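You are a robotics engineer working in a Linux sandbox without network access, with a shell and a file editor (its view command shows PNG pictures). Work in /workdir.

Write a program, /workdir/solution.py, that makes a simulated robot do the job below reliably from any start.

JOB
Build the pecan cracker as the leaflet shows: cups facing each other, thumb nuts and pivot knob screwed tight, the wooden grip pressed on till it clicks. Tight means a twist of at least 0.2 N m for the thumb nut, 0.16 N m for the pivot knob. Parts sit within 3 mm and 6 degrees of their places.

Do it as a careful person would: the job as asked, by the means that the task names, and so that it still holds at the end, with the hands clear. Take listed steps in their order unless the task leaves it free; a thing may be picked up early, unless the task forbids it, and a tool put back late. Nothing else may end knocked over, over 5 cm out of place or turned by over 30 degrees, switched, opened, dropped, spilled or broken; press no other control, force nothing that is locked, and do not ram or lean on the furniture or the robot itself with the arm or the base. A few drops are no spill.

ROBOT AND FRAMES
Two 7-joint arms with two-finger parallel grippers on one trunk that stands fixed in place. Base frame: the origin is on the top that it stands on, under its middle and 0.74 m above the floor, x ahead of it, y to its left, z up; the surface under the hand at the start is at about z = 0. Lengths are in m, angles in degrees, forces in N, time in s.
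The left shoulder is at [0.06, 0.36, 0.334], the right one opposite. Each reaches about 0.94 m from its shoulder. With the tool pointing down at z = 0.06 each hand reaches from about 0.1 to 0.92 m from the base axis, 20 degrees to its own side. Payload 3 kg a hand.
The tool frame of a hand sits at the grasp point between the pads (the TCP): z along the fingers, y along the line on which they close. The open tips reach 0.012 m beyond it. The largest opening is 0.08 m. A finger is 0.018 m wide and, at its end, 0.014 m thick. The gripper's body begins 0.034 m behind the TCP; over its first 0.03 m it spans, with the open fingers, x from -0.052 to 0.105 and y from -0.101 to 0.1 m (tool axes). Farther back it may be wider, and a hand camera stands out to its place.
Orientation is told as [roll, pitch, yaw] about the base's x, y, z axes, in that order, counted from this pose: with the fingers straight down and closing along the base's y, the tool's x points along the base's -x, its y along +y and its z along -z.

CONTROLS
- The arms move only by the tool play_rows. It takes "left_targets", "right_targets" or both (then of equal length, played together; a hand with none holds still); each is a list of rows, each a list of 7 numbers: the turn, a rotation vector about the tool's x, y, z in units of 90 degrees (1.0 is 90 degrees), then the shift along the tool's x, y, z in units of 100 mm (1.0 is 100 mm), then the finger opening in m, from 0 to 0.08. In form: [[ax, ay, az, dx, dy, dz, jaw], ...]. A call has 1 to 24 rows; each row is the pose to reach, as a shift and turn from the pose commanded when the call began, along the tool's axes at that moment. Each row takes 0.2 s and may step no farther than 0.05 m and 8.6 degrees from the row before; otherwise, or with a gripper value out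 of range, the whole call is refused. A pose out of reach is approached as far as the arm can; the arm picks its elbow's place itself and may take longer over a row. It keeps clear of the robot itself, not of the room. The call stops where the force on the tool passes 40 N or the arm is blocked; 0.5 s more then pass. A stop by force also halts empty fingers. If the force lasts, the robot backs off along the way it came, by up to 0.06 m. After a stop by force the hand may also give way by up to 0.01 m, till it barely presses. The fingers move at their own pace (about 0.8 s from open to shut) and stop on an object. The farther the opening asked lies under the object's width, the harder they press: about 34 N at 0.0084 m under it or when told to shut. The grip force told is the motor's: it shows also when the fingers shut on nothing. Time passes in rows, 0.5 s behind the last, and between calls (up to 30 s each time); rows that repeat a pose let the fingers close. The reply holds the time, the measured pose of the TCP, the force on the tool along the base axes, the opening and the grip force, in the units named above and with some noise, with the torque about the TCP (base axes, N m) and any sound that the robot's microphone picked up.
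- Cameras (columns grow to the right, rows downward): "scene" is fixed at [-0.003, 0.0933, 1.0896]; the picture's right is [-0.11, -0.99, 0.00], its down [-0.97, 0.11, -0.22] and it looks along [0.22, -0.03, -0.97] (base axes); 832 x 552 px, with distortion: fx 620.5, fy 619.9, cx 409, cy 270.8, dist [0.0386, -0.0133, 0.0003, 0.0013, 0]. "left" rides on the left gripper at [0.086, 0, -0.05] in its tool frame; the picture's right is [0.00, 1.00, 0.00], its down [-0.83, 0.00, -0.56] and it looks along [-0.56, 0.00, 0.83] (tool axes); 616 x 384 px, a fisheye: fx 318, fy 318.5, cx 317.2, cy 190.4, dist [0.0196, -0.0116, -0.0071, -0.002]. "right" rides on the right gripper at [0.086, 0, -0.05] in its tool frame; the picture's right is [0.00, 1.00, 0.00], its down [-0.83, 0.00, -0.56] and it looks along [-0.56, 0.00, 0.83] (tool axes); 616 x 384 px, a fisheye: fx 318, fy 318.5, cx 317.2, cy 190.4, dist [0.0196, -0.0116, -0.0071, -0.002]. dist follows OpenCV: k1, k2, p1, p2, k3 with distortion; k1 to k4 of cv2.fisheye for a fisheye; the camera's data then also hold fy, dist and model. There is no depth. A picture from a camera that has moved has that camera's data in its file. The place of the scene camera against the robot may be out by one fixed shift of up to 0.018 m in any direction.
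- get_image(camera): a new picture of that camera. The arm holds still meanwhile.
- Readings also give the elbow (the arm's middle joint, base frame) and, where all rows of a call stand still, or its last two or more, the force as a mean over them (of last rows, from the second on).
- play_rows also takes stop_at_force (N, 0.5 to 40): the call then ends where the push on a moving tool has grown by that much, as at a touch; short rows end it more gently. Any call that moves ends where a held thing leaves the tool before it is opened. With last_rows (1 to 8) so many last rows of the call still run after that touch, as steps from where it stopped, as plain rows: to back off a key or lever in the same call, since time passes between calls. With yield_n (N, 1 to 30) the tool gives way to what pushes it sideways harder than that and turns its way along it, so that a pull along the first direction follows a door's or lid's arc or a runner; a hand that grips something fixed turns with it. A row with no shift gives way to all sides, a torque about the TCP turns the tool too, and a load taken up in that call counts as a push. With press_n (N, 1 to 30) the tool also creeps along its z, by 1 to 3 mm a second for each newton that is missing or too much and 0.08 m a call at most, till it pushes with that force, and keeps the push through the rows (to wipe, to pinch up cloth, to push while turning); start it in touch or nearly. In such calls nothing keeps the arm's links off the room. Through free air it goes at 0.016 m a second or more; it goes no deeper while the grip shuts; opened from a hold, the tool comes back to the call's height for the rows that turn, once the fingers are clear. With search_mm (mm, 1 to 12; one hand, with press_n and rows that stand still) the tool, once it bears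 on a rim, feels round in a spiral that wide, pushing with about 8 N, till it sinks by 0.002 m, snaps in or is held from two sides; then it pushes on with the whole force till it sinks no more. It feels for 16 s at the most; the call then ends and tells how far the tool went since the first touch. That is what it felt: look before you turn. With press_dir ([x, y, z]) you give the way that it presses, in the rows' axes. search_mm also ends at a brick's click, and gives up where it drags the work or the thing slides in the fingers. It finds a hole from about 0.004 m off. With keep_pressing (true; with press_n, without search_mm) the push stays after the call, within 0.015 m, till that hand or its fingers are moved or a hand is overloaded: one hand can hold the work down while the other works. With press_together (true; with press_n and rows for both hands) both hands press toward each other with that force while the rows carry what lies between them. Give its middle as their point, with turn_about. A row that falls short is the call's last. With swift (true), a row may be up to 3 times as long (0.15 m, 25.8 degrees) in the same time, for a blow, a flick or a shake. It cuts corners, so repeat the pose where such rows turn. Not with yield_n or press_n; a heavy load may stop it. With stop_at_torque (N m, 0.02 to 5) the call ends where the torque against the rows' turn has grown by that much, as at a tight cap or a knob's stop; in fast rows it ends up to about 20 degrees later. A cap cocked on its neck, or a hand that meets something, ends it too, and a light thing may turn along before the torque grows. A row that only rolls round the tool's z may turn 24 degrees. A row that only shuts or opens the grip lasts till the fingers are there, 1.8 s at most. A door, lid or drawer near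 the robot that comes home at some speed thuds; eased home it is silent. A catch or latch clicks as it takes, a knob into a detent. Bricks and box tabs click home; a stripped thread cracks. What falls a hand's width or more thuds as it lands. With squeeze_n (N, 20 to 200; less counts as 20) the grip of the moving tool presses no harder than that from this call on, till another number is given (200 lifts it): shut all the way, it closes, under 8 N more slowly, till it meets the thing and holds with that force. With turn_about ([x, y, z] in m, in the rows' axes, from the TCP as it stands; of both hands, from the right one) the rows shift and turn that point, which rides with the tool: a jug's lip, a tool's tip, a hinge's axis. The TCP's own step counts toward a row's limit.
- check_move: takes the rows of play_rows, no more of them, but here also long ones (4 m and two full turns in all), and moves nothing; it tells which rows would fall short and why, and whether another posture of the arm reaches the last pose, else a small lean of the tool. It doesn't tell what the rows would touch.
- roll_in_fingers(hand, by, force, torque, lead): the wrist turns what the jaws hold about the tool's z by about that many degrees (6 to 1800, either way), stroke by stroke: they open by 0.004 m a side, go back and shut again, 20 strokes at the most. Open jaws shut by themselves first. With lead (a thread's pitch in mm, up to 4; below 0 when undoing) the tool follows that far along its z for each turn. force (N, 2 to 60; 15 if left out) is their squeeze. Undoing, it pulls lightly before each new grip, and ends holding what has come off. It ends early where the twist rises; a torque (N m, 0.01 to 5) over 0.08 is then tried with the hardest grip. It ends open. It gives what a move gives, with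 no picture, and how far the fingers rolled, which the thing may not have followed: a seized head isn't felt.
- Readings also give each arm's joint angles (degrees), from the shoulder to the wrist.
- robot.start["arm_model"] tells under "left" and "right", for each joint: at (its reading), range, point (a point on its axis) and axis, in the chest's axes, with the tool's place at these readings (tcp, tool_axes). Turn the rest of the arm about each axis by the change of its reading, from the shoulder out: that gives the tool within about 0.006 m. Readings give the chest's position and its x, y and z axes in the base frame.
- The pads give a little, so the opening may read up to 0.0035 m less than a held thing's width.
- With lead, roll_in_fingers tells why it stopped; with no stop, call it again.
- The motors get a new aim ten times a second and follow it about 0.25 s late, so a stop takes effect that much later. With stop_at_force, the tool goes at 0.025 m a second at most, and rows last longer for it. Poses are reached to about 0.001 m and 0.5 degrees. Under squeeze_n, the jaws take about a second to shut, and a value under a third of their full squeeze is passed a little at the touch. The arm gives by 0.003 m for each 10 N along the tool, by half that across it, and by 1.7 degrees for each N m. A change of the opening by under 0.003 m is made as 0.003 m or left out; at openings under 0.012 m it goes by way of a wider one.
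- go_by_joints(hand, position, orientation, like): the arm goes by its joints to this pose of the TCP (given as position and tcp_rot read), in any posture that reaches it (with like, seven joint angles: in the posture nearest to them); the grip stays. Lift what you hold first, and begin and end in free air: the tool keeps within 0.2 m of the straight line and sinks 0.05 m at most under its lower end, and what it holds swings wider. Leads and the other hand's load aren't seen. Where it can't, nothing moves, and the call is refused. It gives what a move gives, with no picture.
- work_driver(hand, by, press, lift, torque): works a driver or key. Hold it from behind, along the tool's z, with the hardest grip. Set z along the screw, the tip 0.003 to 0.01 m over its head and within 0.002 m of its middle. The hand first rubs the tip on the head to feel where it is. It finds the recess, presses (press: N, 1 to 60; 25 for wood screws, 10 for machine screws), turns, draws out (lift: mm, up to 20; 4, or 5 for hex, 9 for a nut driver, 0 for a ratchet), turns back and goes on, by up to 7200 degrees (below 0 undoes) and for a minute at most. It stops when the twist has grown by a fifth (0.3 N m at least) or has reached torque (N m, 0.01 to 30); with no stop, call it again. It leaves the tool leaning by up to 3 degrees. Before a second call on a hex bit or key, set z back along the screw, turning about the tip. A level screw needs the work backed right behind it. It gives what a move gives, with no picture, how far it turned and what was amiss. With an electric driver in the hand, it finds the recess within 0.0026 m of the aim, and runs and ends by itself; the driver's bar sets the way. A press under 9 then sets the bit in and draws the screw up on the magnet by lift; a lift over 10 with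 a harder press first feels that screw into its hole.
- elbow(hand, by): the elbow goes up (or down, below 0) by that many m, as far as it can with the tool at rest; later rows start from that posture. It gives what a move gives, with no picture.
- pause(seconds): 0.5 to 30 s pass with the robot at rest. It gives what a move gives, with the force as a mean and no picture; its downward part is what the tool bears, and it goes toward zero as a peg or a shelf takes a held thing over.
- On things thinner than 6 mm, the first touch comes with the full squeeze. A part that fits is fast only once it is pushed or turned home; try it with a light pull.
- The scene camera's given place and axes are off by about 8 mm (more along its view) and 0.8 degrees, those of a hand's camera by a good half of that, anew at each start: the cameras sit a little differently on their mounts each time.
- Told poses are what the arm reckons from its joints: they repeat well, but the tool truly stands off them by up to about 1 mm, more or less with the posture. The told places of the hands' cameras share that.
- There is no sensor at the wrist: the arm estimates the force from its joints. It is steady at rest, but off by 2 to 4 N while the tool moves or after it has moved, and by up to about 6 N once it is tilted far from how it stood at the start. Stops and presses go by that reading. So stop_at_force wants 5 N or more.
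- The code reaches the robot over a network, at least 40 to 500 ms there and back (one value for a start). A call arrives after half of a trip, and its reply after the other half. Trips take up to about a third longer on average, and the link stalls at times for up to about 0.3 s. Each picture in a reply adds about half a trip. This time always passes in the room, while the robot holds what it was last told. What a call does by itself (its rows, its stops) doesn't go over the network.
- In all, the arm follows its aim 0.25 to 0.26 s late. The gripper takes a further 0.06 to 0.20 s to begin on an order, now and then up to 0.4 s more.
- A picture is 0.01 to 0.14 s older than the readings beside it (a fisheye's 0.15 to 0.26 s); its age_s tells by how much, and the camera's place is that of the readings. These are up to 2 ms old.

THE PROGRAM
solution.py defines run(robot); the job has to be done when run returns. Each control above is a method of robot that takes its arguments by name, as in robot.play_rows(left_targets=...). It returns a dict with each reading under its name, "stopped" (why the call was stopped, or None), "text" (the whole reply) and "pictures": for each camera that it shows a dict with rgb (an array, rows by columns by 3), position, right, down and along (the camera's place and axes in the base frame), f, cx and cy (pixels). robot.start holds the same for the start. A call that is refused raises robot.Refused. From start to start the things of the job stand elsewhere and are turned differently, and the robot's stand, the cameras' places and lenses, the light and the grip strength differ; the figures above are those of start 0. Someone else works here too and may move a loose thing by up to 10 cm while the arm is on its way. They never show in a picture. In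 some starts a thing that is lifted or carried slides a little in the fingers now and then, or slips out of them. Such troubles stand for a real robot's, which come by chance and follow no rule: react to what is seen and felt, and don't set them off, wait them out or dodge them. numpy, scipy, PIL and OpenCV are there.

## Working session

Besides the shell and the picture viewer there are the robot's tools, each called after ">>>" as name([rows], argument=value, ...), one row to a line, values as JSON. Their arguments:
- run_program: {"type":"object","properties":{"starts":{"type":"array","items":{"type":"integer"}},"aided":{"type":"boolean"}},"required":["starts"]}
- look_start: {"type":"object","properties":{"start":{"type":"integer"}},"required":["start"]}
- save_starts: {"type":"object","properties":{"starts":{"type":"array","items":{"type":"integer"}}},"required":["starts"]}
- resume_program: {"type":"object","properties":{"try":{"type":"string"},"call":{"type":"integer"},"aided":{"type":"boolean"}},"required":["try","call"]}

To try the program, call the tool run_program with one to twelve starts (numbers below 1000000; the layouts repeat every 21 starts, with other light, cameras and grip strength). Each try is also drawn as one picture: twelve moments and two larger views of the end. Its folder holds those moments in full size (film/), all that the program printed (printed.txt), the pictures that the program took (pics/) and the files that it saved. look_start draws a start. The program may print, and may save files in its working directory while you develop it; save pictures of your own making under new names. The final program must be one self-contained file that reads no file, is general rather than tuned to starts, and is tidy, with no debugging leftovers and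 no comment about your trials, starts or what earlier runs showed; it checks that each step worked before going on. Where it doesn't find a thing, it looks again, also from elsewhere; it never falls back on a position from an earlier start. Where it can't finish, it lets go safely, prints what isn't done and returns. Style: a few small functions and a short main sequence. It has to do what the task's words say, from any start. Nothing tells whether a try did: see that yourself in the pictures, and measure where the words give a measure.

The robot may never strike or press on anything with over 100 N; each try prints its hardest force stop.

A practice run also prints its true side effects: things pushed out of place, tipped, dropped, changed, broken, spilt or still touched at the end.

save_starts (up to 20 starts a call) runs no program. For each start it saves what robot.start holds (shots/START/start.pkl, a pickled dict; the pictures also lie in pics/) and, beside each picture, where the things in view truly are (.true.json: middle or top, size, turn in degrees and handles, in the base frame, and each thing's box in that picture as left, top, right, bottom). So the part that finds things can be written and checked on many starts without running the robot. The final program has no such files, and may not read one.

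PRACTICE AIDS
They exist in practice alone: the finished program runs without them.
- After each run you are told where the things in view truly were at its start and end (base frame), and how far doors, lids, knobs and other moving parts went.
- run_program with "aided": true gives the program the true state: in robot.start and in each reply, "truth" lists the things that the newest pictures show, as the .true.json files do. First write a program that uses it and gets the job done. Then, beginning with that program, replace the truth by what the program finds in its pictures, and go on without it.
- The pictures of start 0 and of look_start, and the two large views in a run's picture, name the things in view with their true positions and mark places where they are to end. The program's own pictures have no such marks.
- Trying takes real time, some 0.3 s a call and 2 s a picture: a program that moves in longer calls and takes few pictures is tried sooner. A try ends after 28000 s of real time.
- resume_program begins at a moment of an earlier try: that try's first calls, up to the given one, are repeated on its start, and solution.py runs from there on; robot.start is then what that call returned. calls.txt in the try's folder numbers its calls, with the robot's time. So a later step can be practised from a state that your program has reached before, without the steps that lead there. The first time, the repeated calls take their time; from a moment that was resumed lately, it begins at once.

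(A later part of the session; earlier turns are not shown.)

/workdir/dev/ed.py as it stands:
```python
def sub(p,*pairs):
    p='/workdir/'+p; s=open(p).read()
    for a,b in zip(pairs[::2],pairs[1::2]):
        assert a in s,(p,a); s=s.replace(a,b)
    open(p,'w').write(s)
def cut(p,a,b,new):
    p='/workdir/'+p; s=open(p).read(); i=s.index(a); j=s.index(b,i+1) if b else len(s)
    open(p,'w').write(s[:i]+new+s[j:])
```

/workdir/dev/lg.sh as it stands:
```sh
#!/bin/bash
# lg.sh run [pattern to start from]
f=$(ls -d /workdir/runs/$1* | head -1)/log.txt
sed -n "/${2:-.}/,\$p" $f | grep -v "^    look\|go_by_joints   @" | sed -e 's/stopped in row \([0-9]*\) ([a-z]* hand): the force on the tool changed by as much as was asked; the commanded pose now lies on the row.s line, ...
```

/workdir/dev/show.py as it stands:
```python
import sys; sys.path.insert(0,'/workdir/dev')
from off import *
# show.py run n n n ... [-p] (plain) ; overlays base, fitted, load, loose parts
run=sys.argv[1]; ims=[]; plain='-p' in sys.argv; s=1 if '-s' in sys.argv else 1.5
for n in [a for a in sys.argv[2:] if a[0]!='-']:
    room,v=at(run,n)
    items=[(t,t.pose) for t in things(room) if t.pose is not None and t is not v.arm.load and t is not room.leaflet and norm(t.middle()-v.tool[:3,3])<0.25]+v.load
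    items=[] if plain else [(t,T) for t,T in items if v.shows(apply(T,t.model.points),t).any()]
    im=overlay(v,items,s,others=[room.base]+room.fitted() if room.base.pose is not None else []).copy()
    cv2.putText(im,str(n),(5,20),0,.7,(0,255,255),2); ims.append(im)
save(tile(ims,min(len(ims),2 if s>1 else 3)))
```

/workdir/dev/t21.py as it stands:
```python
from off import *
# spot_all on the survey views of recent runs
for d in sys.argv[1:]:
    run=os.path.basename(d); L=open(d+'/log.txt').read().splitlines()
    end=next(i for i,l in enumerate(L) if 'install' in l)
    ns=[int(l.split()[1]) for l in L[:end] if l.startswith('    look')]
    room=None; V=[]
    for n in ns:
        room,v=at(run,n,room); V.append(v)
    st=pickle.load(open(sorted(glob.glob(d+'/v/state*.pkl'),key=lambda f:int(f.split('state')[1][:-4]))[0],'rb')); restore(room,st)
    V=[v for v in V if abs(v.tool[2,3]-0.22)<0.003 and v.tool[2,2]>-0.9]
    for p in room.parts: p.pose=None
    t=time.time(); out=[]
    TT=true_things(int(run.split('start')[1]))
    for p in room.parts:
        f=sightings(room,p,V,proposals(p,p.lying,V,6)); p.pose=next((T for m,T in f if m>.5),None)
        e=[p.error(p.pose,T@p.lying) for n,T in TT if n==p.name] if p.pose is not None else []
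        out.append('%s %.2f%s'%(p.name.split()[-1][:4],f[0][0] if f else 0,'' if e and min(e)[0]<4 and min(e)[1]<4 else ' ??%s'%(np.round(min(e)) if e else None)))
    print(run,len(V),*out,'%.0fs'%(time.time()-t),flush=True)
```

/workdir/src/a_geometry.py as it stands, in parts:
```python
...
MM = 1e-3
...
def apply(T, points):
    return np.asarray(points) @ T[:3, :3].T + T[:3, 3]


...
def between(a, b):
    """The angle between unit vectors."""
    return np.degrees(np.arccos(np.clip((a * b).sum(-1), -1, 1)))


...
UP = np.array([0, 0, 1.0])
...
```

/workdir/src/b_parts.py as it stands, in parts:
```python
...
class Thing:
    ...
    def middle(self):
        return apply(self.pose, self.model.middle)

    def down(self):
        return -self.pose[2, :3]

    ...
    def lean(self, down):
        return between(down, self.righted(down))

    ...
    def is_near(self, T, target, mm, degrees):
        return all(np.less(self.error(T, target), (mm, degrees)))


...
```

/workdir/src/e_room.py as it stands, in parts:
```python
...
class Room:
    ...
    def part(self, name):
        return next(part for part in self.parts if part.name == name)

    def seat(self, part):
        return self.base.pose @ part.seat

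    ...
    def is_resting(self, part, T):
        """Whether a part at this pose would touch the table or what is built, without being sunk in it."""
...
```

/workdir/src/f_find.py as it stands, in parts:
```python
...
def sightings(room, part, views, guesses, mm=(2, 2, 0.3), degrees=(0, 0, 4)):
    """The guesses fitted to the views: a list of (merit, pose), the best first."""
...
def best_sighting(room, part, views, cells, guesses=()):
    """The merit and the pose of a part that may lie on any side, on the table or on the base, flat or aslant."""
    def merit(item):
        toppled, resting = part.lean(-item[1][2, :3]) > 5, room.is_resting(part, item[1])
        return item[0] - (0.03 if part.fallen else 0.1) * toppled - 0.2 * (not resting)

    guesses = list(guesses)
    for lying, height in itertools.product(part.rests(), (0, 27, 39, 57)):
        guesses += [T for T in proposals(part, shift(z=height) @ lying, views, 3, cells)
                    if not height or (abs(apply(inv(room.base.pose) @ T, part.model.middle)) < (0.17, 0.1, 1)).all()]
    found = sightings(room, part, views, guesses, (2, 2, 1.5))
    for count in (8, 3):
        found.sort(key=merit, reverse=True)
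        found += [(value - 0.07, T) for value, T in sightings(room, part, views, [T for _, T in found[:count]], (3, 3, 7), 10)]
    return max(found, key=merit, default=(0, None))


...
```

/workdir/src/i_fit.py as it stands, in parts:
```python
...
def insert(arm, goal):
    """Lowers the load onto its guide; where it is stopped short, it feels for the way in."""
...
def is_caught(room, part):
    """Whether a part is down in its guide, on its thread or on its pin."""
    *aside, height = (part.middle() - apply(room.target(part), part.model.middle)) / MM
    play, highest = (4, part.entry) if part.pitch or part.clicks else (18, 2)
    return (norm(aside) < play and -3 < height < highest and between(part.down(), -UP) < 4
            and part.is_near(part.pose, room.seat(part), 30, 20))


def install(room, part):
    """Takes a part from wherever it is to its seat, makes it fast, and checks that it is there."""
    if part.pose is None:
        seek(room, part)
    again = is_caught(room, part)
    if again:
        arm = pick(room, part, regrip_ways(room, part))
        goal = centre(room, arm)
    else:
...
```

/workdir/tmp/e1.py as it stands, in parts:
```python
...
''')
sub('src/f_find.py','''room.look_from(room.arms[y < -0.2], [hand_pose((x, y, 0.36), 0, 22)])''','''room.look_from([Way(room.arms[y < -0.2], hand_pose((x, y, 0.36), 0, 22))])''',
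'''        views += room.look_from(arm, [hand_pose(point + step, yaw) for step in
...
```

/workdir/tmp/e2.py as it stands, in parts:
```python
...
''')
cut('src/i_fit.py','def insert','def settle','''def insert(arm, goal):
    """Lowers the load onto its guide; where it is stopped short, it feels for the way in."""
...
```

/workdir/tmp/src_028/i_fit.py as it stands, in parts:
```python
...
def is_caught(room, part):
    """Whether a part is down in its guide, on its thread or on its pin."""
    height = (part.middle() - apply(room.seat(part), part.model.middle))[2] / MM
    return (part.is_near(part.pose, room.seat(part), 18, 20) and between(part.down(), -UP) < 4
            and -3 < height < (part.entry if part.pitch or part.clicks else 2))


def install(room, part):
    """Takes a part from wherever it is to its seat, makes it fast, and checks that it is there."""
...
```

```bash
cd /workdir; export OPENBLAS_NUM_THREADS=1; python3 - <<'E'
import sys; sys.path.insert(0,'dev')
from ed import *
cut('src/f_find.py','    def merit(item):','    guesses = list(guesses)','')
sub('src/f_find.py',"found.sort(key=merit, reverse=True)","found.sort(key=lambda item: -item[0])",
"""        found += [(value - 0.07, T) for value, T in sightings(room, part, views, [T for _, T in found[:count]], (3, 3, 7), 10)]
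    return max(found, key=merit, default=(0, None))
""","""        aslant = sightings(room, part, views, [T for _, T in found[:count]], (3, 3, 7), 10)
        found += [(merit - 0.07, T) for merit, T in aslant]
    found = [(merit - 0.2 * (not room.is_resting(part, T)), T) for merit, T in found]
    doubt = 0.03 if part.fallen else 0.1
    return max(found, key=lambda item: item[0] - doubt * (part.lean(-item[1][2, :3]) > 5), default=(0, None))
""")
cut('src/i_fit.py',"    *aside, height =","def install","""    height = (part.middle() - apply(room.seat(part), part.model.middle))[2] / MM
    return (part.is_near(part.pose, room.seat(part), 12 if part.pitch else 18, 20) and between(part.down(), -UP) < 4
            and -3 < height < (part.entry if part.pitch or part.clicks else 2))


""")
E
python3 dev/build.py dev/spy.py; cd dev; (python3 t21.py ../runs/028_start0 ../runs/028_start4 ../runs/028_start5 ../runs/028_start10 > ../tmp/d1.txt 2>&1 &  python3 t21.py ../runs/028_start13 ../runs/028_start16 ../runs/028_start18 ../runs/028_start20 > ../tmp/d2.txt 2>&1; wait); cat ../tmp/d1.txt ../tmp/d2.txt
```

```text
1840 lines
028_start0 12 pan 0.75 anvi 0.73 ram 0.65 plat 0.88 nut 0.74 nut 0.70 nut 0.69 spac 0.90 leve 0.74 knob 0.82 link 0.74 grip 0.61 guar 0.78 29s
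028_start4 12 pan 0.73 anvi 0.72 ram 0.68 plat 0.87 nut 0.80 nut 0.79 nut 0.79 spac 0.86 leve 0.75 knob 0.81 link 0.74 grip 0.58 guar 0.78 28s
028_start5 12 pan 0.79 anvi 0.72 ram 0.76 plat 0.88 nut 0.82 nut 0.75 nut 0.73 spac 0.88 leve 0.69 knob 0.86 link 0.89 grip 0.64 guar 0.66 26s
028_start10 12 pan 0.76 anvi 0.67 ram 0.60 plat 0.85 nut 0.74 nut 0.74 nut 0.66 spac 0.90 leve 0.73 knob 0.79 link 0.82 grip 0.66 guar 0.72 27s
028_start13 12 pan 0.71 anvi 0.76 ram 0.75 plat 0.88 nut 0.76 nut 0.74 nut 0.66 spac 0.88 leve 0.76 knob 0.84 link 0.86 grip 0.64 guar 0.77 29s
028_start16 12 pan 0.77 anvi 0.69 ram 0.74 plat 0.87 nut 0.76 nut 0.75 nut 0.72 spac 0.89 leve 0.68 knob 0.82 link 0.88 grip 0.60 guar 0.76 27s
028_start18 12 pan 0.80 anvi 0.72 ram 0.69 plat 0.88 nut 0.72 nut 0.71 nut 0.68 spac 0.86 leve 0.76 knob 0.82 link 0.89 grip 0.64 guar 0.70 27s
028_start20 12 pan 0.80 anvi 0.76 ram 0.68 plat 0.87 nut 0.76 nut 0.76 nut 0.71 spac 0.85 leve 0.75 knob 0.85 link 0.86 grip 0.63 guar 0.76 26s
```

>>> run_program(starts=[41,27,30,36,39,40,22,32,33,35], aided=true)

```text
start 41: the program ran to its end; ended at 2223 s after 1203 calls; force stops 0; side effects: none; picture: runs/029_start41/film.png
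truly, at the start (base frame, m): cracker base middle [0.351, 0.057, 0.038], turned -89.0 degrees; shell pan middle [0.125, 0.155, 0.006], turned 65.0 degrees; anvil block middle [0.186, 0.402, 0.016], turned 125.0 degrees; ram bar middle [0.468, 0.072, 0.017], turned -88.0 degrees; keeper plate middle [0.336, -0.159, 0.004], turned 130.0 degrees; pivot spacer middle [0.461, -0.15, 0.01], turned -77.0 degrees; cracker lever middle [0.243, -0.245, 0.013], turned 87.0 degrees; toggle link middle [0.238, -0.165, 0.004], turned 24.0 degrees; shell guard middle [0.526, 0.322, 0.029], turned -5.0 degrees; thumb nut middle [0.259, 0.335, 0.007], turned 82.0 degrees; thumb nut middle [0.399, 0.331, 0.007], turned -31.0 degrees; thumb nut middle [0.377, 0.274, 0.007], turned -126.0 degrees; pivot knob middle [0.116, -0.185, 0.008], turned 103.0 degrees; lever grip middle [0.211, -0.073, 0.014], turned 91.0 degrees; leaflet middle [0.612, 0.038, 0.133], turned -92.0 degrees
truly, at the end (base frame, m): cracker base middle [0.351, 0.057, 0.038], turned -89.0 degrees; shell pan middle [0.349, 0.112, 0.033], turned 91.0 degrees; anvil block middle [0.349, 0.157, 0.043], turned -88.0 degrees; ram bar middle [0.351, 0.041, 0.056], turned -89.0 degrees; keeper plate middle [0.351, 0.043, 0.062], turned -89.0 degrees; pivot spacer middle [0.395, -0.052, 0.037], turned 105.0 degrees; cracker lever middle [0.322, -0.052, 0.06], turned -89.0 degrees; toggle link middle [0.352, -0.025, 0.061], turned 91.0 degrees; shell guard middle [0.351, 0.111, 0.06], turned -89.0 degrees; thumb nut middle [0.323, 0.044, 0.073], turned 12.0 degrees; thumb nut middle [0.349, 0.161, 0.066], turned 14.0 degrees; thumb nut middle [0.379, 0.045, 0.073], turned -108.0 degrees; pivot knob middle [0.395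, -0.052, 0.065], turned -3.0 degrees; lever grip middle [0.244, -0.053, 0.077], turned -33.0 degrees
shell guard: it is not down in its seat
shell guard: it is not down in its seat
shell guard: it is not down in its seat
shell guard: it is not down in its seat

start 27: the program ran to its end; ended at 2104 s after 1071 calls; force stops 1, the hardest at 42 N; side effects: none; picture: runs/029_start27/film.png
truly, at the start (base frame, m): cracker base middle [0.351, -0.022, 0.038], turned -93.0 degrees; shell pan middle [0.03, 0.213, 0.006], turned 122.0 degrees; anvil block middle [0.257, 0.174, 0.016], turned -19.0 degrees; ram bar middle [0.096, 0.12, 0.017], turned -155.0 degrees; keeper plate middle [0.235, -0.259, 0.004], turned -2.0 degrees; pivot spacer middle [0.489, -0.098, 0.01], turned 132.0 degrees; cracker lever middle [0.378, -0.3, 0.013], turned 93.0 degrees; toggle link middle [0.255, -0.423, 0.004], turned 173.0 degrees; shell guard middle [0.495, 0.299, 0.029], turned 134.0 degrees; thumb nut middle [0.414, 0.175, 0.007], turned 1.0 degrees; thumb nut middle [0.347, 0.182, 0.007], turned 88.0 degrees; thumb nut middle [0.367, 0.318, 0.007], turned 125.0 degrees; pivot knob middle [0.101, -0.079, 0.008], turned 120.0 degrees; lever grip middle [0.454, -0.405, 0.014], turned -62.0 degrees; leaflet middle [0.639, 0.022, 0.133], turned -86.0 degrees
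truly, at the end (base frame, m): cracker base middle [0.349, -0.022, 0.038], turned -93.0 degrees; shell pan middle [0.352, 0.031, 0.033], turned -93.0 degrees; anvil block middle [0.355, 0.076, 0.043], turned -94.0 degrees; ram bar middle [0.349, -0.038, 0.056], turned -93.0 degrees; keeper plate middle [0.348, -0.035, 0.062], turned 86.0 degrees; pivot spacer middle [0.384, -0.135, 0.037], turned 10.0 degrees; cracker lever middle [0.312, -0.13, 0.06], turned -93.0 degrees; toggle link middle [0.344, -0.105, 0.061], turned -94.0 degrees; shell guard middle [0.353, 0.031, 0.06], turned -94.0 degrees; thumb nut middle [0.376, -0.037, 0.073], turned 111.0 degrees; thumb nut middle [0.356, 0.082, 0.066], turned -111.0 degrees; thumb nut middle [0.321, -0.034, 0.073], turned -82.0 degrees; pivot knob middle [0.385, -0.135, 0.065], turned -130.0 degrees; lever grip middle [0.234, -0.126, 0.077], turned -52.0 degrees
keeper plate: it slipped out of the fingers
thumb nut: it is not where it was
lever: it slipped out of the fingers
shell guard: it slipped out of the fingers

start 30: the program ran to its end; ended at 1744 s after 1049 calls; force stops 0; side effects: none; picture: runs/029_start30/film.png
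truly, at the start (base frame, m): cracker base middle [0.326, -0.061, 0.038], turned -92.0 degrees; shell pan middle [0.118, 0.056, 0.006], turned 78.0 degrees; anvil block middle [0.177, -0.053, 0.016], turned -169.0 degrees; ram bar middle [0.11, 0.225, 0.017], turned -94.0 degrees; keeper plate middle [0.197, -0.301, 0.004], turned 176.0 degrees; pivot spacer middle [0.349, -0.415, 0.01], turned -26.0 degrees; cracker lever middle [0.399, -0.254, 0.013], turned -91.0 degrees; toggle link middle [0.23, -0.417, 0.004], turned -32.0 degrees; shell guard middle [0.439, 0.181, 0.029], turned 28.0 degrees; thumb nut middle [0.359, 0.219, 0.007], turned 128.0 degrees; thumb nut middle [0.463, 0.021, 0.007], turned -17.0 degrees; thumb nut middle [0.363, 0.272, 0.007], turned -101.0 degrees; pivot knob middle [0.184, -0.209, 0.008], turned -83.0 degrees; lever grip middle [0.331, -0.32, 0.014], turned 73.0 degrees; leaflet middle [0.651, -0.112, 0.133], turned -86.0 degrees
truly, at the end (base frame, m): cracker base middle [0.324, -0.061, 0.038], turned -93.0 degrees; shell pan middle [0.327, -0.008, 0.033], turned 87.0 degrees; anvil block middle [0.329, 0.038, 0.043], turned -93.0 degrees; ram bar middle [0.323, -0.077, 0.056], turned -92.0 degrees; keeper plate middle [0.324, -0.074, 0.062], turned 87.0 degrees; pivot spacer middle [0.361, -0.173, 0.037], turned 76.0 degrees; cracker lever middle [0.29, -0.17, 0.06], turned -93.0 degrees; toggle link middle [0.321, -0.144, 0.061], turned -92.0 degrees; shell guard middle [0.328, -0.008, 0.06], turned 87.0 degrees; thumb nut middle [0.329, 0.042, 0.066], turned -151.0 degrees; thumb nut middle [0.296, -0.073, 0.073], turned 81.0 degrees; thumb nut middle [0.352, -0.076, 0.073], turned -112.0 degrees; pivot knob middle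 [0.361, -0.173, 0.065], turned 128.0 degrees; lever grip middle [0.212, -0.166, 0.077], turned 89.0 degrees
ram: it is not where it was

start 36: the program ran to its end; ended at 1892 s after 1064 calls; force stops 0; side effects: none; picture: runs/029_start36/film.png
truly, at the start (base frame, m): cracker base middle [0.34, 0.033, 0.038], turned -91.0 degrees; shell pan middle [0.045, 0.147, 0.006], turned -65.0 degrees; anvil block middle [0.374, 0.279, 0.016], turned -5.0 degrees; ram bar middle [0.1, -0.068, 0.017], turned 7.0 degrees; keeper plate middle [0.206, -0.34, 0.004], turned -49.0 degrees; pivot spacer middle [0.211, 0.208, 0.01], turned -155.0 degrees; cracker lever middle [0.397, -0.197, 0.013], turned 69.0 degrees; toggle link middle [0.201, -0.134, 0.004], turned -124.0 degrees; shell guard middle [0.279, 0.329, 0.029], turned 77.0 degrees; thumb nut middle [0.413, 0.368, 0.007], turned 95.0 degrees; thumb nut middle [0.181, 0.328, 0.007], turned 2.0 degrees; thumb nut middle [0.285, 0.256, 0.007], turned 129.0 degrees; pivot knob middle [0.27, -0.239, 0.008], turned 52.0 degrees; lever grip middle [0.294, -0.304, 0.014], turned 89.0 degrees; leaflet middle [0.609, 0.101, 0.133], turned -97.0 degrees
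truly, at the end (base frame, m): cracker base middle [0.34, 0.033, 0.038], turned -91.0 degrees; shell pan middle [0.342, 0.086, 0.033], turned -92.0 degrees; anvil block middle [0.343, 0.132, 0.043], turned -91.0 degrees; ram bar middle [0.34, 0.017, 0.056], turned -90.0 degrees; keeper plate middle [0.339, 0.02, 0.062], turned -92.0 degrees; pivot spacer middle [0.379, -0.078, 0.037], turned 54.0 degrees; cracker lever middle [0.308, -0.076, 0.06], turned -91.0 degrees; toggle link middle [0.339, -0.05, 0.061], turned -92.0 degrees; shell guard middle [0.341, 0.086, 0.06], turned 88.0 degrees; thumb nut middle [0.343, 0.137, 0.066], turned -121.0 degrees; thumb nut middle [0.368, 0.02, 0.073], turned 28.0 degrees; thumb nut middle [0.312, 0.021, 0.073], turned 108.0 degrees; pivot knob middle [0.379, -0.078, 0.065], turned 158.0 degrees; lever grip middle [0.23, -0.074, 0.077], turned 103.0 degrees

start 39: the program ran to its end; ended at 2091 s after 1197 calls; force stops 0; side effects: none; picture: runs/029_start39/film.png
truly, at the start (base frame, m): cracker base middle [0.364, 0.161, 0.038], turned -94.0 degrees; shell pan middle [0.392, 0.405, 0.006], turned -105.0 degrees; anvil block middle [0.291, 0.483, 0.016], turned -8.0 degrees; ram bar middle [0.147, 0.251, 0.017], turned 51.0 degrees; keeper plate middle [0.211, 0.095, 0.004], turned 59.0 degrees; pivot spacer middle [0.212, -0.003, 0.01], turned 44.0 degrees; cracker lever middle [0.187, -0.131, 0.013], turned -40.0 degrees; toggle link middle [0.332, -0.09, 0.004], turned 97.0 degrees; shell guard middle [0.381, 0.486, 0.029], turned -106.0 degrees; thumb nut middle [0.237, 0.252, 0.007], turned -81.0 degrees; thumb nut middle [0.51, 0.366, 0.007], turned 37.0 degrees; thumb nut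 middle [0.252, 0.369, 0.007], turned 54.0 degrees; pivot knob middle [0.372, -0.211, 0.008], turned -96.0 degrees; lever grip middle [0.437, -0.165, 0.014], turned -46.0 degrees; leaflet middle [0.637, 0.029, 0.133], turned -95.0 degrees
truly, at the end (base frame, m): cracker base middle [0.362, 0.162, 0.038], turned -94.0 degrees; shell pan middle [0.366, 0.215, 0.033], turned 86.0 degrees; anvil block middle [0.371, 0.261, 0.043], turned -94.0 degrees; ram bar middle [0.362, 0.146, 0.056], turned -94.0 degrees; keeper plate middle [0.362, 0.148, 0.062], turned -94.0 degrees; pivot spacer middle [0.397, 0.049, 0.037], turned 146.0 degrees; cracker lever middle [0.325, 0.054, 0.06], turned -94.0 degrees; toggle link middle [0.357, 0.079, 0.061], turned 85.0 degrees; shell guard middle [0.367, 0.216, 0.06], turned 86.0 degrees; thumb nut middle [0.37, 0.265, 0.066], turned 106.0 degrees; thumb nut middle [0.334, 0.151, 0.073], turned 34.0 degrees; thumb nut middle [0.389, 0.147, 0.073], turned 12.0 degrees; pivot knob middle [0.396, 0.049, 0.065], turned 104.0 degrees; lever grip middle [0.247, 0.06, 0.077], turned -79.0 degrees

start 40: the program ran to its end; ended at 1882 s after 1097 calls; force stops 0; side effects: none; picture: runs/029_start40/film.png
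truly, at the start (base frame, m): cracker base middle [0.41, -0.143, 0.038], turned 96.0 degrees; shell pan middle [0.133, -0.132, 0.006], turned -89.0 degrees; anvil block middle [0.323, 0.215, 0.016], turned 72.0 degrees; ram bar middle [0.25, -0.262, 0.017], turned 92.0 degrees; pivot spacer middle [0.204, -0.428, 0.01], turned 80.0 degrees; cracker lever middle [0.327, -0.406, 0.013], turned -96.0 degrees; toggle link middle [0.441, -0.505, 0.004], turned -111.0 degrees; shell guard middle [0.26, 0.074, 0.029], turned 156.0 degrees; thumb nut middle [0.433, 0.144, 0.007], turned 69.0 degrees; thumb nut middle [0.198, -0.033, 0.007], turned -179.0 degrees; thumb nut middle [0.367, 0.129, 0.007], turned -100.0 degrees; pivot knob middle [0.242, -0.544, 0.008], turned 116.0 degrees; lever grip middle [0.483, -0.34, 0.014], turned 7.0 degrees; leaflet middle [0.626, -0.075, 0.133], turned -88.0 degrees
truly, at the end (base frame, m): cracker base middle [0.409, -0.142, 0.038], turned 96.0 degrees; shell pan middle [0.415, -0.196, 0.033], turned 96.0 degrees; anvil block middle [0.42, -0.241, 0.043], turned 96.0 degrees; ram bar middle [0.408, -0.127, 0.056], turned 96.0 degrees; keeper plate middle [0.408, -0.13, 0.062], turned 95.0 degrees; pivot spacer middle [0.357, -0.037, 0.037], turned 13.0 degrees; cracker lever middle [0.428, -0.03, 0.06], turned 96.0 degrees; toggle link middle [0.401, -0.06, 0.061], turned -84.0 degrees; shell guard middle [0.416, -0.196, 0.06], turned 96.0 degrees; thumb nut middle [0.436, -0.127, 0.073], turned 136.0 degrees; thumb nut middle [0.38, -0.132, 0.073], turned 5.0 degrees; thumb nut middle [0.42, -0.246, 0.066], turned 36.0 degrees; pivot knob middle [0.356, -0.037, 0.065], turned 112.0 degrees; lever grip middle [0.506, -0.021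, 0.077], turned 136.0 degrees

start 22: the program ran to its end; ended at 1848 s after 1114 calls; force stops 0; side effects: none; picture: runs/029_start22/film.png
truly, at the start (base frame, m): cracker base middle [0.378, 0.134, 0.038], turned 94.0 degrees; shell pan middle [0.454, 0.509, 0.006], turned 135.0 degrees; anvil block middle [0.298, 0.436, 0.016], turned -99.0 degrees; ram bar middle [0.099, 0.155, 0.017], turned 134.0 degrees; keeper plate middle [0.131, -0.188, 0.004], turned 138.0 degrees; pivot spacer middle [0.329, -0.151, 0.01], turned -49.0 degrees; cracker lever middle [0.37, -0.078, 0.013], turned -85.0 degrees; toggle link middle [0.327, -0.241, 0.004], turned -4.0 degrees; shell guard middle [0.24, 0.547, 0.029], turned 85.0 degrees; thumb nut middle [0.516, 0.422, 0.007], turned -136.0 degrees; thumb nut middle [0.36, 0.399, 0.007], turned 170.0 degrees; thumb nut middle [0.184, 0.41, 0.007], turned 53.0 degrees; pivot knob middle [0.229, 0.2, 0.008], turned -40.0 degrees; lever grip middle [0.162, 0.017, 0.014], turned 115.0 degrees; leaflet middle [0.628, 0.089, 0.133], turned -80.0 degrees
truly, at the end (base frame, m): cracker base middle [0.377, 0.134, 0.038], turned 94.0 degrees; shell pan middle [0.381, 0.08, 0.033], turned 94.0 degrees; anvil block middle [0.384, 0.036, 0.043], turned 95.0 degrees; ram bar middle [0.376, 0.149, 0.056], turned 94.0 degrees; keeper plate middle [0.375, 0.147, 0.062], turned 94.0 degrees; pivot spacer middle [0.327, 0.241, 0.037], turned 32.0 degrees; cracker lever middle [0.398, 0.245, 0.06], turned 94.0 degrees; toggle link middle [0.371, 0.216, 0.061], turned 94.0 degrees; shell guard middle [0.382, 0.08, 0.06], turned 94.0 degrees; thumb nut middle [0.404, 0.149, 0.073], turned -112.0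 degrees; thumb nut middle [0.384, 0.031, 0.066], turned 54.0 degrees; thumb nut middle [0.348, 0.145, 0.073], turned 166.0 degrees; pivot knob middle [0.327, 0.241, 0.065], turned 36.0 degrees; lever grip middle [0.476, 0.25, 0.077], turned 109.0 degrees
thumb nut: it slipped out of the fingers
thumb nut: it slipped out of the fingers

start 32: the program ran to its end; ended at 1847 s after 1037 calls; force stops 0; side effects: none; picture: runs/029_start32/film.png
truly, at the start (base frame, m): cracker base middle [0.389, -0.009, 0.038], turned -101.0 degrees; shell pan middle [0.464, 0.238, 0.006], turned -65.0 degrees; anvil block middle [0.34, 0.402, 0.016], turned -139.0 degrees; ram bar middle [0.314, 0.282, 0.017], turned -10.0 degrees; keeper plate middle [0.291, -0.34, 0.004], turned 62.0 degrees; pivot spacer middle [0.147, 0.008, 0.01], turned 177.0 degrees; cracker lever middle [0.346, -0.247, 0.013], turned -95.0 degrees; toggle link middle [0.226, 0.041, 0.004], turned -69.0 degrees; shell guard middle [0.423, 0.34, 0.029], turned -8.0 degrees; thumb nut middle [0.091, 0.174, 0.007], turned -161.0 degrees; thumb nut middle [0.229, 0.142, 0.007], turned 79.0 degrees; thumb nut middle [0.183, 0.267, 0.007], turned -100.0 degrees; pivot knob middle [0.132, 0.068, 0.008], turned -128.0 degrees; lever grip middle [0.148, -0.252, 0.014], turned -158.0 degrees; leaflet middle [0.627, -0.04, 0.133], turned -92.0 degrees
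truly, at the end (base frame, m): cracker base middle [0.388, -0.008, 0.038], turned -102.0 degrees; shell pan middle [0.4, 0.045, 0.033], turned 78.0 degrees; anvil block middle [0.408, 0.089, 0.043], turned -101.0 degrees; ram bar middle [0.385, -0.024, 0.056], turned -102.0 degrees; keeper plate middle [0.384, -0.021, 0.062], turned -102.0 degrees; pivot spacer middle [0.407, -0.124, 0.037], turned -88.0 degrees; cracker lever middle [0.337, -0.11, 0.06], turned -102.0 degrees; toggle link middle [0.372, -0.089, 0.061], turned -102.0 degrees; shell guard middle [0.399, 0.044, 0.06], turned -101.0 degrees; thumb nut middle [0.409, 0.093, 0.066], turned 79.0 degrees; thumb nut middle [0.413, -0.027, 0.073], turned -157.0 degrees; thumb nut middle [0.358, -0.015, 0.073], turned 128.0 degrees; pivot knob middle [0.407, -0.125, 0.065], turned -142.0 degrees; lever grip middle [0.261, -0.094, 0.077], turned -47.0 degrees
shell pan: it is not where it was
thumb nut: it slipped out of the fingers
lever: it slipped out of the fingers

start 33: the program ran to its end; ended at 1975 s after 1038 calls; force stops 0; side effects: none; picture: runs/029_start33/film.png
truly, at the start (base frame, m): cracker base middle [0.355, 0.05, 0.038], turned -90.0 degrees; shell pan middle [0.248, 0.38, 0.006], turned -16.0 degrees; anvil block middle [0.34, 0.341, 0.016], turned -99.0 degrees; ram bar middle [0.124, 0.189, 0.017], turned 104.0 degrees; keeper plate middle [0.295, -0.247, 0.004], turned 72.0 degrees; pivot spacer middle [0.216, -0.289, 0.01], turned 19.0 degrees; cracker lever middle [0.485, -0.105, 0.013], turned 10.0 degrees; toggle link middle [0.424, -0.3, 0.004], turned 79.0 degrees; shell guard middle [0.211, 0.219, 0.029], turned 0.0 degrees; thumb nut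 middle [0.148, 0.0, 0.007], turned 159.0 degrees; thumb nut middle [0.47, 0.275, 0.007], turned 50.0 degrees; thumb nut middle [0.298, -0.179, 0.007], turned -15.0 degrees; pivot knob middle [0.217, 0.014, 0.008], turned 64.0 degrees; lever grip middle [0.307, -0.392, 0.014], turned 110.0 degrees; leaflet middle [0.638, 0.131, 0.133], turned -93.0 degrees
truly, at the end (base frame, m): cracker base middle [0.354, 0.049, 0.038], turned -90.0 degrees; shell pan middle [0.354, 0.103, 0.033], turned -90.0 degrees; anvil block middle [0.355, 0.148, 0.043], turned -91.0 degrees; ram bar middle [0.354, 0.034, 0.056], turned -91.0 degrees; keeper plate middle [0.354, 0.035, 0.062], turned -91.0 degrees; pivot spacer middle [0.395, -0.061, 0.037], turned -101.0 degrees; cracker lever middle [0.323, -0.061, 0.06], turned -90.0 degrees; toggle link middle [0.353, -0.034, 0.061], turned 90.0 degrees; shell guard middle [0.355, 0.103, 0.06], turned -90.0 degrees; thumb nut middle [0.382, 0.036, 0.073], turned -157.0 degrees; thumb nut middle [0.326, 0.036, 0.073], turned -149.0 degrees; thumb nut middle [0.355, 0.153, 0.066], turned 161.0 degrees; pivot knob middle [0.395, -0.061, 0.065], turned -21.0 degrees; lever grip middle [0.245, -0.061, 0.077], turned 75.0 degrees
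shell guard: the hand does not reach there

start 35: the program ran to its end; ended at 1762 s after 1083 calls; force stops 2, the hardest at 40 N; side effects: none; picture: runs/029_start35/film.png
truly, at the start (base frame, m): cracker base middle [0.344, -0.15, 0.038], turned 90.0 degrees; shell pan middle [0.151, 0.104, 0.006], turned -160.0 degrees; anvil block middle [0.44, 0.101, 0.016], turned 178.0 degrees; ram bar middle [0.197, -0.274, 0.017], turned 61.0 degrees; keeper plate middle [0.076, -0.089, 0.004], turned -98.0 degrees; pivot spacer middle [0.252, -0.39, 0.01], turned 104.0 degrees; cracker lever middle [0.38, -0.356, 0.013], turned -82.0 degrees; toggle link middle [0.451, -0.479, 0.004], turned 173.0 degrees; shell guard middle [0.512, 0.194, 0.029], turned 29.0 degrees; thumb nut middle [0.472, -0.003, 0.007], turned 100.0 degrees; thumb nut middle [0.315, 0.239, 0.007], turned -5.0 degrees; thumb nut middle [0.18, -0.378, 0.007], turned 121.0 degrees; pivot knob middle [0.327, -0.448, 0.008], turned -133.0 degrees; lever grip middle [0.17, -0.485, 0.014], turned -102.0 degrees; leaflet middle [0.645, -0.22, 0.133], turned -85.0 degrees
truly, at the end (base frame, m): cracker base middle [0.344, -0.15, 0.038], turned 90.0 degrees; shell pan middle [0.344, -0.204, 0.033], turned 91.0 degrees; anvil block middle [0.345, -0.249, 0.043], turned 91.0 degrees; ram bar middle [0.344, -0.134, 0.056], turned 90.0 degrees; keeper plate middle [0.344, -0.136, 0.062], turned -89.0 degrees; pivot spacer middle [0.301, -0.04, 0.037], turned -135.0 degrees; cracker lever middle [0.374, -0.04, 0.06], turned 90.0 degrees; toggle link middle [0.344, -0.067, 0.061], turned -90.0 degrees; shell guard middle [0.345, -0.204, 0.06], turned -89.0 degrees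; thumb nut middle [0.372, -0.137, 0.073], turned 130.0 degrees; thumb nut middle [0.316, -0.137, 0.073], turned -57.0 degrees; thumb nut middle [0.344, -0.254, 0.066], turned -17.0 degrees; pivot knob middle [0.301, -0.04, 0.065], turned 145.0 degrees; lever grip middle [0.452, -0.039, 0.077], turned -32.0 degrees
grip: it is not where it was
shell guard: it is not where it was
```

```bash
cd /workdir; grep -h "passed its limit\|hardest press\|leant" runs/029_*/printed.txt runs/029_*/log.txt | cut -c1-330 | head; for s in 27 35; do echo == $s; grep -n "passed its limit" runs/029_start$s/log.txt | cut -d: -f1 | while read n; do sed -n "$((n-7)),$((n))p" runs/029_start$s/log.txt | grep -v "^    look" | cut -c1-200; echo; done; done
```

```text
    > 186 446s r play_rows 1x[0. 0. 0.]  @ [334.7  33.   44.5] [-0.3, -0.1, 177.3] w56.8 F [0.0, 0.4, 2.8] T -0.03 [53, 23, 2, 140, -1, 17, -121] stopped in row 1 (right hand): the force on the tool passed its limit at 42 N (the readings are from after the stop); the commanded pose is now the measured one
    > 182 286s l play_rows 1x[-0.  0. -0.]  @ [362.7 119.6  14.6] [-0.1, -14.9, -179.7] w28.9 F [1.3, -1.7, 0.4] T -0.05 [29, 22, 8, 148, 15, 24, -158] stopped in row 1 (left hand): the force on the tool passed its limit at 40 N (the readings are from after the stop); the commanded pose is now the measured one
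    > 950 1557s r play_rows 17x[-0.6 -0.6 32.1] {'stop_at_force': 8} @ [ 378.6 -477.4   17.8] [0.2, -0.4, -72.4] w38.6 F [-0.3, 0.1, -1.6] T 0.21 [-21, 18, -1, 163, -7, -2, 58] stopped in row 17 (right hand): the force on the tool passed its limit at 40 N (the readings are from after the stop); the commanded pose is now the meas
== 27
    > 182 437s r play_rows 1x[ 0. -0.  2.] {'stop_at_force': 8} @ [335.6  33.1  52.1] [-0.5, -0.2, 177.3] w48.6 F [0.2, 0.5, 1.0] T 0.06  
# 182 insert right
    > 183 439s r play_rows 5x[0.  0.1 9. ] {'stop_at_force': 8} @ [336.   33.3  44.5] [-0.2, 0.0, 177.3] w48.6 F [0.0, -0.4, 5.0] T 0.03  
    > 184 443s r play_rows 20x[0. 0. 0.] {'press_n': 6} @ [336.1  33.3  44.4] [-0.2, -0.1, 177.3] w48.6 F [-0.2, 0.2, 3.0] T 0.0  
# 184 centre right
    > 185 444s r play_rows 1x[-0.4 -0.   0. ] {'stop_at_force': 8} @ [335.3  33.   44.6] [-0.3, 0.0, 177.3] w48.6 F [1.2, 0.0, 4.9] T 0.01  
# 185 let_go right
    > 186 446s r play_rows 1x[0. 0. 0.]  @ [334.7  33.   44.5] [-0.3, -0.1, 177.3] w56.8 F [0.0, 0.4, 2.8] T -0.03 [53, 23, 2, 140, -1, 17, -121] stopped in row 1 (right hand): the force on the tool p

== 35
   fit ram [179] (0.2, 0.2, 0.2) -> 0.70 moved [ 0.2 -0.2  0.1] [-0.1 -0.1 -0.2]
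   fit ram [179] (3, 0.4, 3) -> 0.69 moved [ 0.9 -0.2  0. ] [-0.  -0.  -0.1]
   fit ram [179] (3, 0.4, 3) -> 0.68 moved [ 0.4 -0.1 -0.9] [ 0.  -1.2 -0.3]
   fit ram [179] (6, 0.4, 6) -> 0.70 moved [ 0.8 -0.1 -0.1] [-0.  -0.2 -0.3]
    > 180 282s l play_rows 9x[ 8.7  0.5 34. ] {'stop_at_force': 8} @ [360.7 120.3  45.5] [-0.2, -14.9, -179.2] w17.9 F [0.9, 0.2, -1.0] T 0.05  
    > 181 285s l play_rows 16x[ 9.1  0.2 30.5] {'stop_at_force': 8} @ [362.5 119.5  15.4] [-0.1, -14.9, -179.7] w17.9 F [-0.5, -0.6, 6.6] T 0.09  
# 181 let_go left
    > 182 286s l play_rows 1x[-0.  0. -0.]  @ [362.7 119.6  14.6] [-0.1, -14.9, -179.7] w28.9 F [1.3, -1.7, 0.4] T -0.05 [29, 22, 8, 148, 15, 24, -158] stopped in row 1 (left hand): the force on the t

# 948 check_hold right
   fit grip [948] (0.2, 0.2, 0.2) -> 0.63 moved [-0.  0. -0.] [ 0.1  0.  -0. ]
   fit grip [948] (3, 0.4, 3) -> 0.63 moved [-0.4  0.1  0.2] [ 0.1  0.  -0. ]
   fit grip [948] (3, 0.4, 3) -> 0.63 moved [-0.3  0.1  0.1] [ 0.1  0.  -0.3]
   fit grip [948] (6, 0.4, 6) -> 0.63 moved [-0.4  0.1  0.1] [ 0.1  0.  -0.2]
    > 949 1553s r play_rows 9x[ 0.3  0.2 35.3] {'stop_at_force': 8} @ [ 379.2 -476.4   47.4] [0.4, 0.3, -72.4] w38.6 F [-1.1, -0.6, -1.6] T 0.13  
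    > 950 1557s r play_rows 17x[-0.6 -0.6 32.1] {'stop_at_force': 8} @ [ 378.6 -477.4   17.8] [0.2, -0.4, -72.4] w38.6 F [-0.3, 0.1, -1.6] T 0.21 [-21, 18, -1, 163, -7, -2, 58] stopped in row 17 (righ
```

```bash
cd /workdir; W=210 N=48 dev/lg.sh 029_start41 "install shell guard" | grep -v "direct_ways\|merit"
```

```text
# 953 install shell guard
# 953 pick shell guard
 > 956 1750s l 1x[-0. -0. 0.] @ [526.4 321. 121.7] [0.0, 0.0, -5.0] w31.8 F [1.9, -1.0, 2.9] T 0.15 
 fit shell guard [958] (4, 4, 0.5) -> 0.76 moved [ 0. 0.2 -0.3] [-0. 0. 0.2]
 > 959 1752s l 3x[0.6 0.8 8. ] sf @ [525.6 322.2 114. ] [0.0, 0.0, -5.0] w31.8 F [2.5, -0.2, 2.1] T 0.1 
 > 960 1757s l 15x[-0.3 -0.4 57.3] sf @ [525.8 322.4 57. ] [0.0, 0.0, -4.5] w31.8 F [1.7, -0.1, 1.9] T 0.08 
 fit shell guard [958, 962] (1.5, 1.5, 0.5) -> 0.73 moved [ 0.1 -0. 0.1] [-0. 0. -0.2]
 > 963 1760s l 1x[-0.2 -0.5 0.2] sf @ [525.9 322.3 57. ] [0.0, 0.0, -5.1] w31.8 F [2.7, -1.4, 3.7] T 0.07 
 > 964 1761s l 1x[0. 0. 0.] @ [526. 321.3 56.9] [0.0, 0.0, -5.1] w12.6 F [2.4, -0.3, 2.0] T 0.09 
 fit shell guard [966] (0.3, 0.5, 0.2) -> 0.69 moved [ 0.1 -0.3 -0. ] [ 0. -0. 0.1]
 > 967 1764s l 4x[ 0. -0. -65.] @ [525.6 321.4 121.6] [0.0, 0.0, -5.1] w12.6 F [2.8, 0.5, 0.6] T 0.05 
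# 967 aim left
# 972 check_hold left
 fit shell guard [972] (0.2, 0.2, 0.2) -> 0.72 moved [-0.3 0. -0.2] [ 0. -0. -0.]
 fit shell guard [972] (3, 0.4, 3) -> 0.73 moved [-1.5 -0.5 1. ] [ 0.1 -0. 0. ]
 fit shell guard [972] (3, 0.4, 3) -> 0.73 moved [-0.3 0.1 -0.2] [ 0. -0.2 -0. ]
 fit shell guard [972] (6, 0.4, 6) -> 0.73 moved [-0.3 0. -0.2] [ 0. -0.1 -0. ]
 fit base [972] (1.5, 1.5, 0.7) -> 0.68 moved [-0.4 -0. -0.3] [-0. -0. -0.2]
 > 973 1774s l 9x[-0.2 0.8 26.8] sf @ [350.5 110.6 99.7] [0.1, 0.1, -89.3] w12.6 F [3.0, -0.5, 3.4] T 0.08 
 > 974 1775s l 1x[ 0.5 -0.5 0.1] sf @ [350. 111.4 99.6] [0.1, 0.1, -88.8] w12.6 F [3.0, -0.6, 3.4] T 0.11 
# 976 check_hold left
 fit shell guard [976] (0.2, 0.2, 0.2) -> 0.75 moved [-0. 0.1 -0.3] [-0. 0.1 -0. ]
 fit shell guard [976] (3, 0.4, 3) -> 0.72 moved [-0.8 -0.5 0.4] [ 0.1 -0.1 -0. ]
 fit shell guard [976] (3, 0.4, 3) -> 0.73 moved [ 0.3 0.1 -0.7] [-0. -0.2 -0.1]
 fit shell guard [976] (6, 0.4, 6) -> 0.73 moved [-0.7 -0.4 0.3] [ 0.1 -0.3 -0. ]
 fit base [972, 976] (1.5, 1.5, 0.7) -> 0.69 moved [0.1 0.2 0.3] [-0. 0. 0.]
 > 977 1778s l 1x[0.2 0.1 1.8] sf @ [349.9 111.3 97.4] [0.1, 0.1, -89.3] w12.6 F [2.3, -0.3, 3.9] T 0.06 
# 977 insert left
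 > 978 1780s l 6x[-0. -0. 11.7] sf @ [351.2 109.9 92.2] [0.1, 0.1, -89.4] w12.6 F [2.6, -2.0, 3.9] T 0.05 [39, 4, 1, 159, -1, 17, -48] TOUCH
# 978 let_go left
 > 979 1781s l 1x[ 0. 0. -0.] @ [349.7 111.8 91.6] [0.0, 0.1, -89.4] w20.7 F [2.9, -0.1, 2.0] T 0.1 
 > 980 1782s l 5x[ 0.1 0. -38. ] @ [349.9 112. 129.3] [0.0, 0.1, -89.4] w20.7 F [2.8, 0.1, 0.3] T -0.11 
# 980 measure shell guard
 fit base [983, 986] (1.5, 1.5, 0.7) -> 0.57 moved [ 0.1 -0.2 -0. ] [0. 0. 0.]
 fit shell guard [983, 986] (1, 1, 0.5) -> 0.47 moved [-2.1 -2.8 0.3] [ 0. -0. -1.5]
 fit shell guard [983, 986] 3 -> 0.52 moved [-2.1 -4. 0.2] [ 0. 0. -0.3]
 fit shell guard [983, 986] 3 -> 0.78 moved [-1.9 -1.8 -1.3] [ 7.1 -0.1 0.1]
 fit shell guard [983, 986] 4 -> 0.52 moved [-0.4 -5.3 4.7] [ 0. 0. -0.6]
 MEASURED shell guard 4.3 mm 7.0 deg [-0.6 -0.1 3.4] [ -0.2 -7. 179.8] | TRUE [ 2.1 -1.1 3.6] yaw 0 tilt 10
!! TROUBLE in install shell guard : it is not down in its seat
# 986 recover shell guard
# 986 seek shell guard
# 986 inspect shell guard
 best_sighting shell guard [989, 992] 0.80 ([349.0, 107.0, 63.0], 'lean 7', array([ 0.12, -0. , 0.99])) | TRUE [([0.349, 0.109, 0.063], -89.0, 10)] 9.1s
# 992 install shell guard
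```

```bash
cd /workdir; W=200 N=400 dev/lg.sh 029_start41 "install shell guard" | grep "insert left\|insert right\|MEASURED\|TOUCH\|search\|TROUBLE in install\|^# .* pick\|set_aside" -A0 | grep -v "^--" | cut -c1-170 | head -30; grep "MEASURED shell pan" runs/029_start41/log.txt; python3 dev/show.py 029_start41 976 983 986 989
```

```text
# 953 pick shell guard
# 977 insert left
 > 978 1780s l 6x[-0. -0. 11.7] sf @ [351.2 109.9 92.2] [0.1, 0.1, -89.4] w12.6 F [2.6, -2.0, 3.9] T 0.05 [39, 4, 1, 159, -1, 17, -48] TOUCH
 MEASURED shell guard 4.3 mm 7.0 deg [-0.6 -0.1 3.4] [ -0.2 -7. 179.8] | TRUE [ 2.1 -1.1 3.6] yaw 0 tilt 10
!! TROUBLE in install shell guard : it is not down in its seat
# 992 pick shell guard
# 1018 insert right
 > 1019 1863s r 6x[-0.3 0. 11.7] sf @ [349.4 113.4 92.9] [-0.1, 1.5, -89.3] w12.6 F [1.0, -2.0, 2.3] T -0.11 [17, 31, 40, 125, -34, 34, -189] TOUCH
 MEASURED shell guard 4.5 mm 5.4 deg [-0.5 4.2 4.3] [ 5.3 -0.2 -1. ] | TRUE [-0.9 1. 3.6] yaw 179 tilt 5
!! TROUBLE in install shell guard : it is not down in its seat
# 1035 pick shell guard
# 1056 insert right
 > 1057 1938s r 6x[ 0. -0. 12.] sf @ [351.2 111.2 91.7] [-0.1, -0.2, -179.1] w12.6 F [-2.5, -3.0, 1.8] T -0.04 [55, 24, 3, 126, -2, 30, -121] TOUCH
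 MEASURED shell guard 4.9 mm 5.5 deg [0.3 5.4 4.3] [ -5.5 0.3 -179.7] | TRUE [0.1 1.9 3.6] yaw 0 tilt 5
!! TROUBLE in install shell guard : it is not down in its seat
# 1123 pick shell guard
# 1149 insert left
 > 1150 2094s l 7x[-0.4 -0. 12.1] sf @ [351.5 110.8 91.7] [0.2, 1.7, 1.1] w12.6 F [1.9, -0.8, 2.6] T -0.03 [32, 5, 8, 158, 1, 19, 40] TOUCH
 MEASURED shell guard 4.3 mm 5.0 deg [-0.4 5. 3.6] [ 4.9 0.6 -0.1] | TRUE [0.1 1.9 3.6] yaw -180 tilt 5
!! TROUBLE in install shell guard : it is not down in its seat
# 1166 pick shell guard
# 1192 insert left
 > 1193 2200s l 7x[ 0.1 -0. 12.3] sf @ [350.4 111. 87.5] [0.2, -0.7, -134.4] w12.6 F [1.4, 0.6, 3.4] T 0.09 [45, 5, -4, 159, 4, 16, -97] TOUCH
 MEASURED shell guard 1.0 mm 0.2 deg [0.2 1. 0.2] [ -0.1 0. 179.8] | TRUE [0.1 0.9 0.6] yaw 0 tilt 0
   MEASURED shell pan 0.5 mm 0.1 deg [0.  0.5 0. ] [  -0.    -0.  -179.9] | TRUE [ 0.1 -0.1  0.4] yaw -179 tilt 0
```

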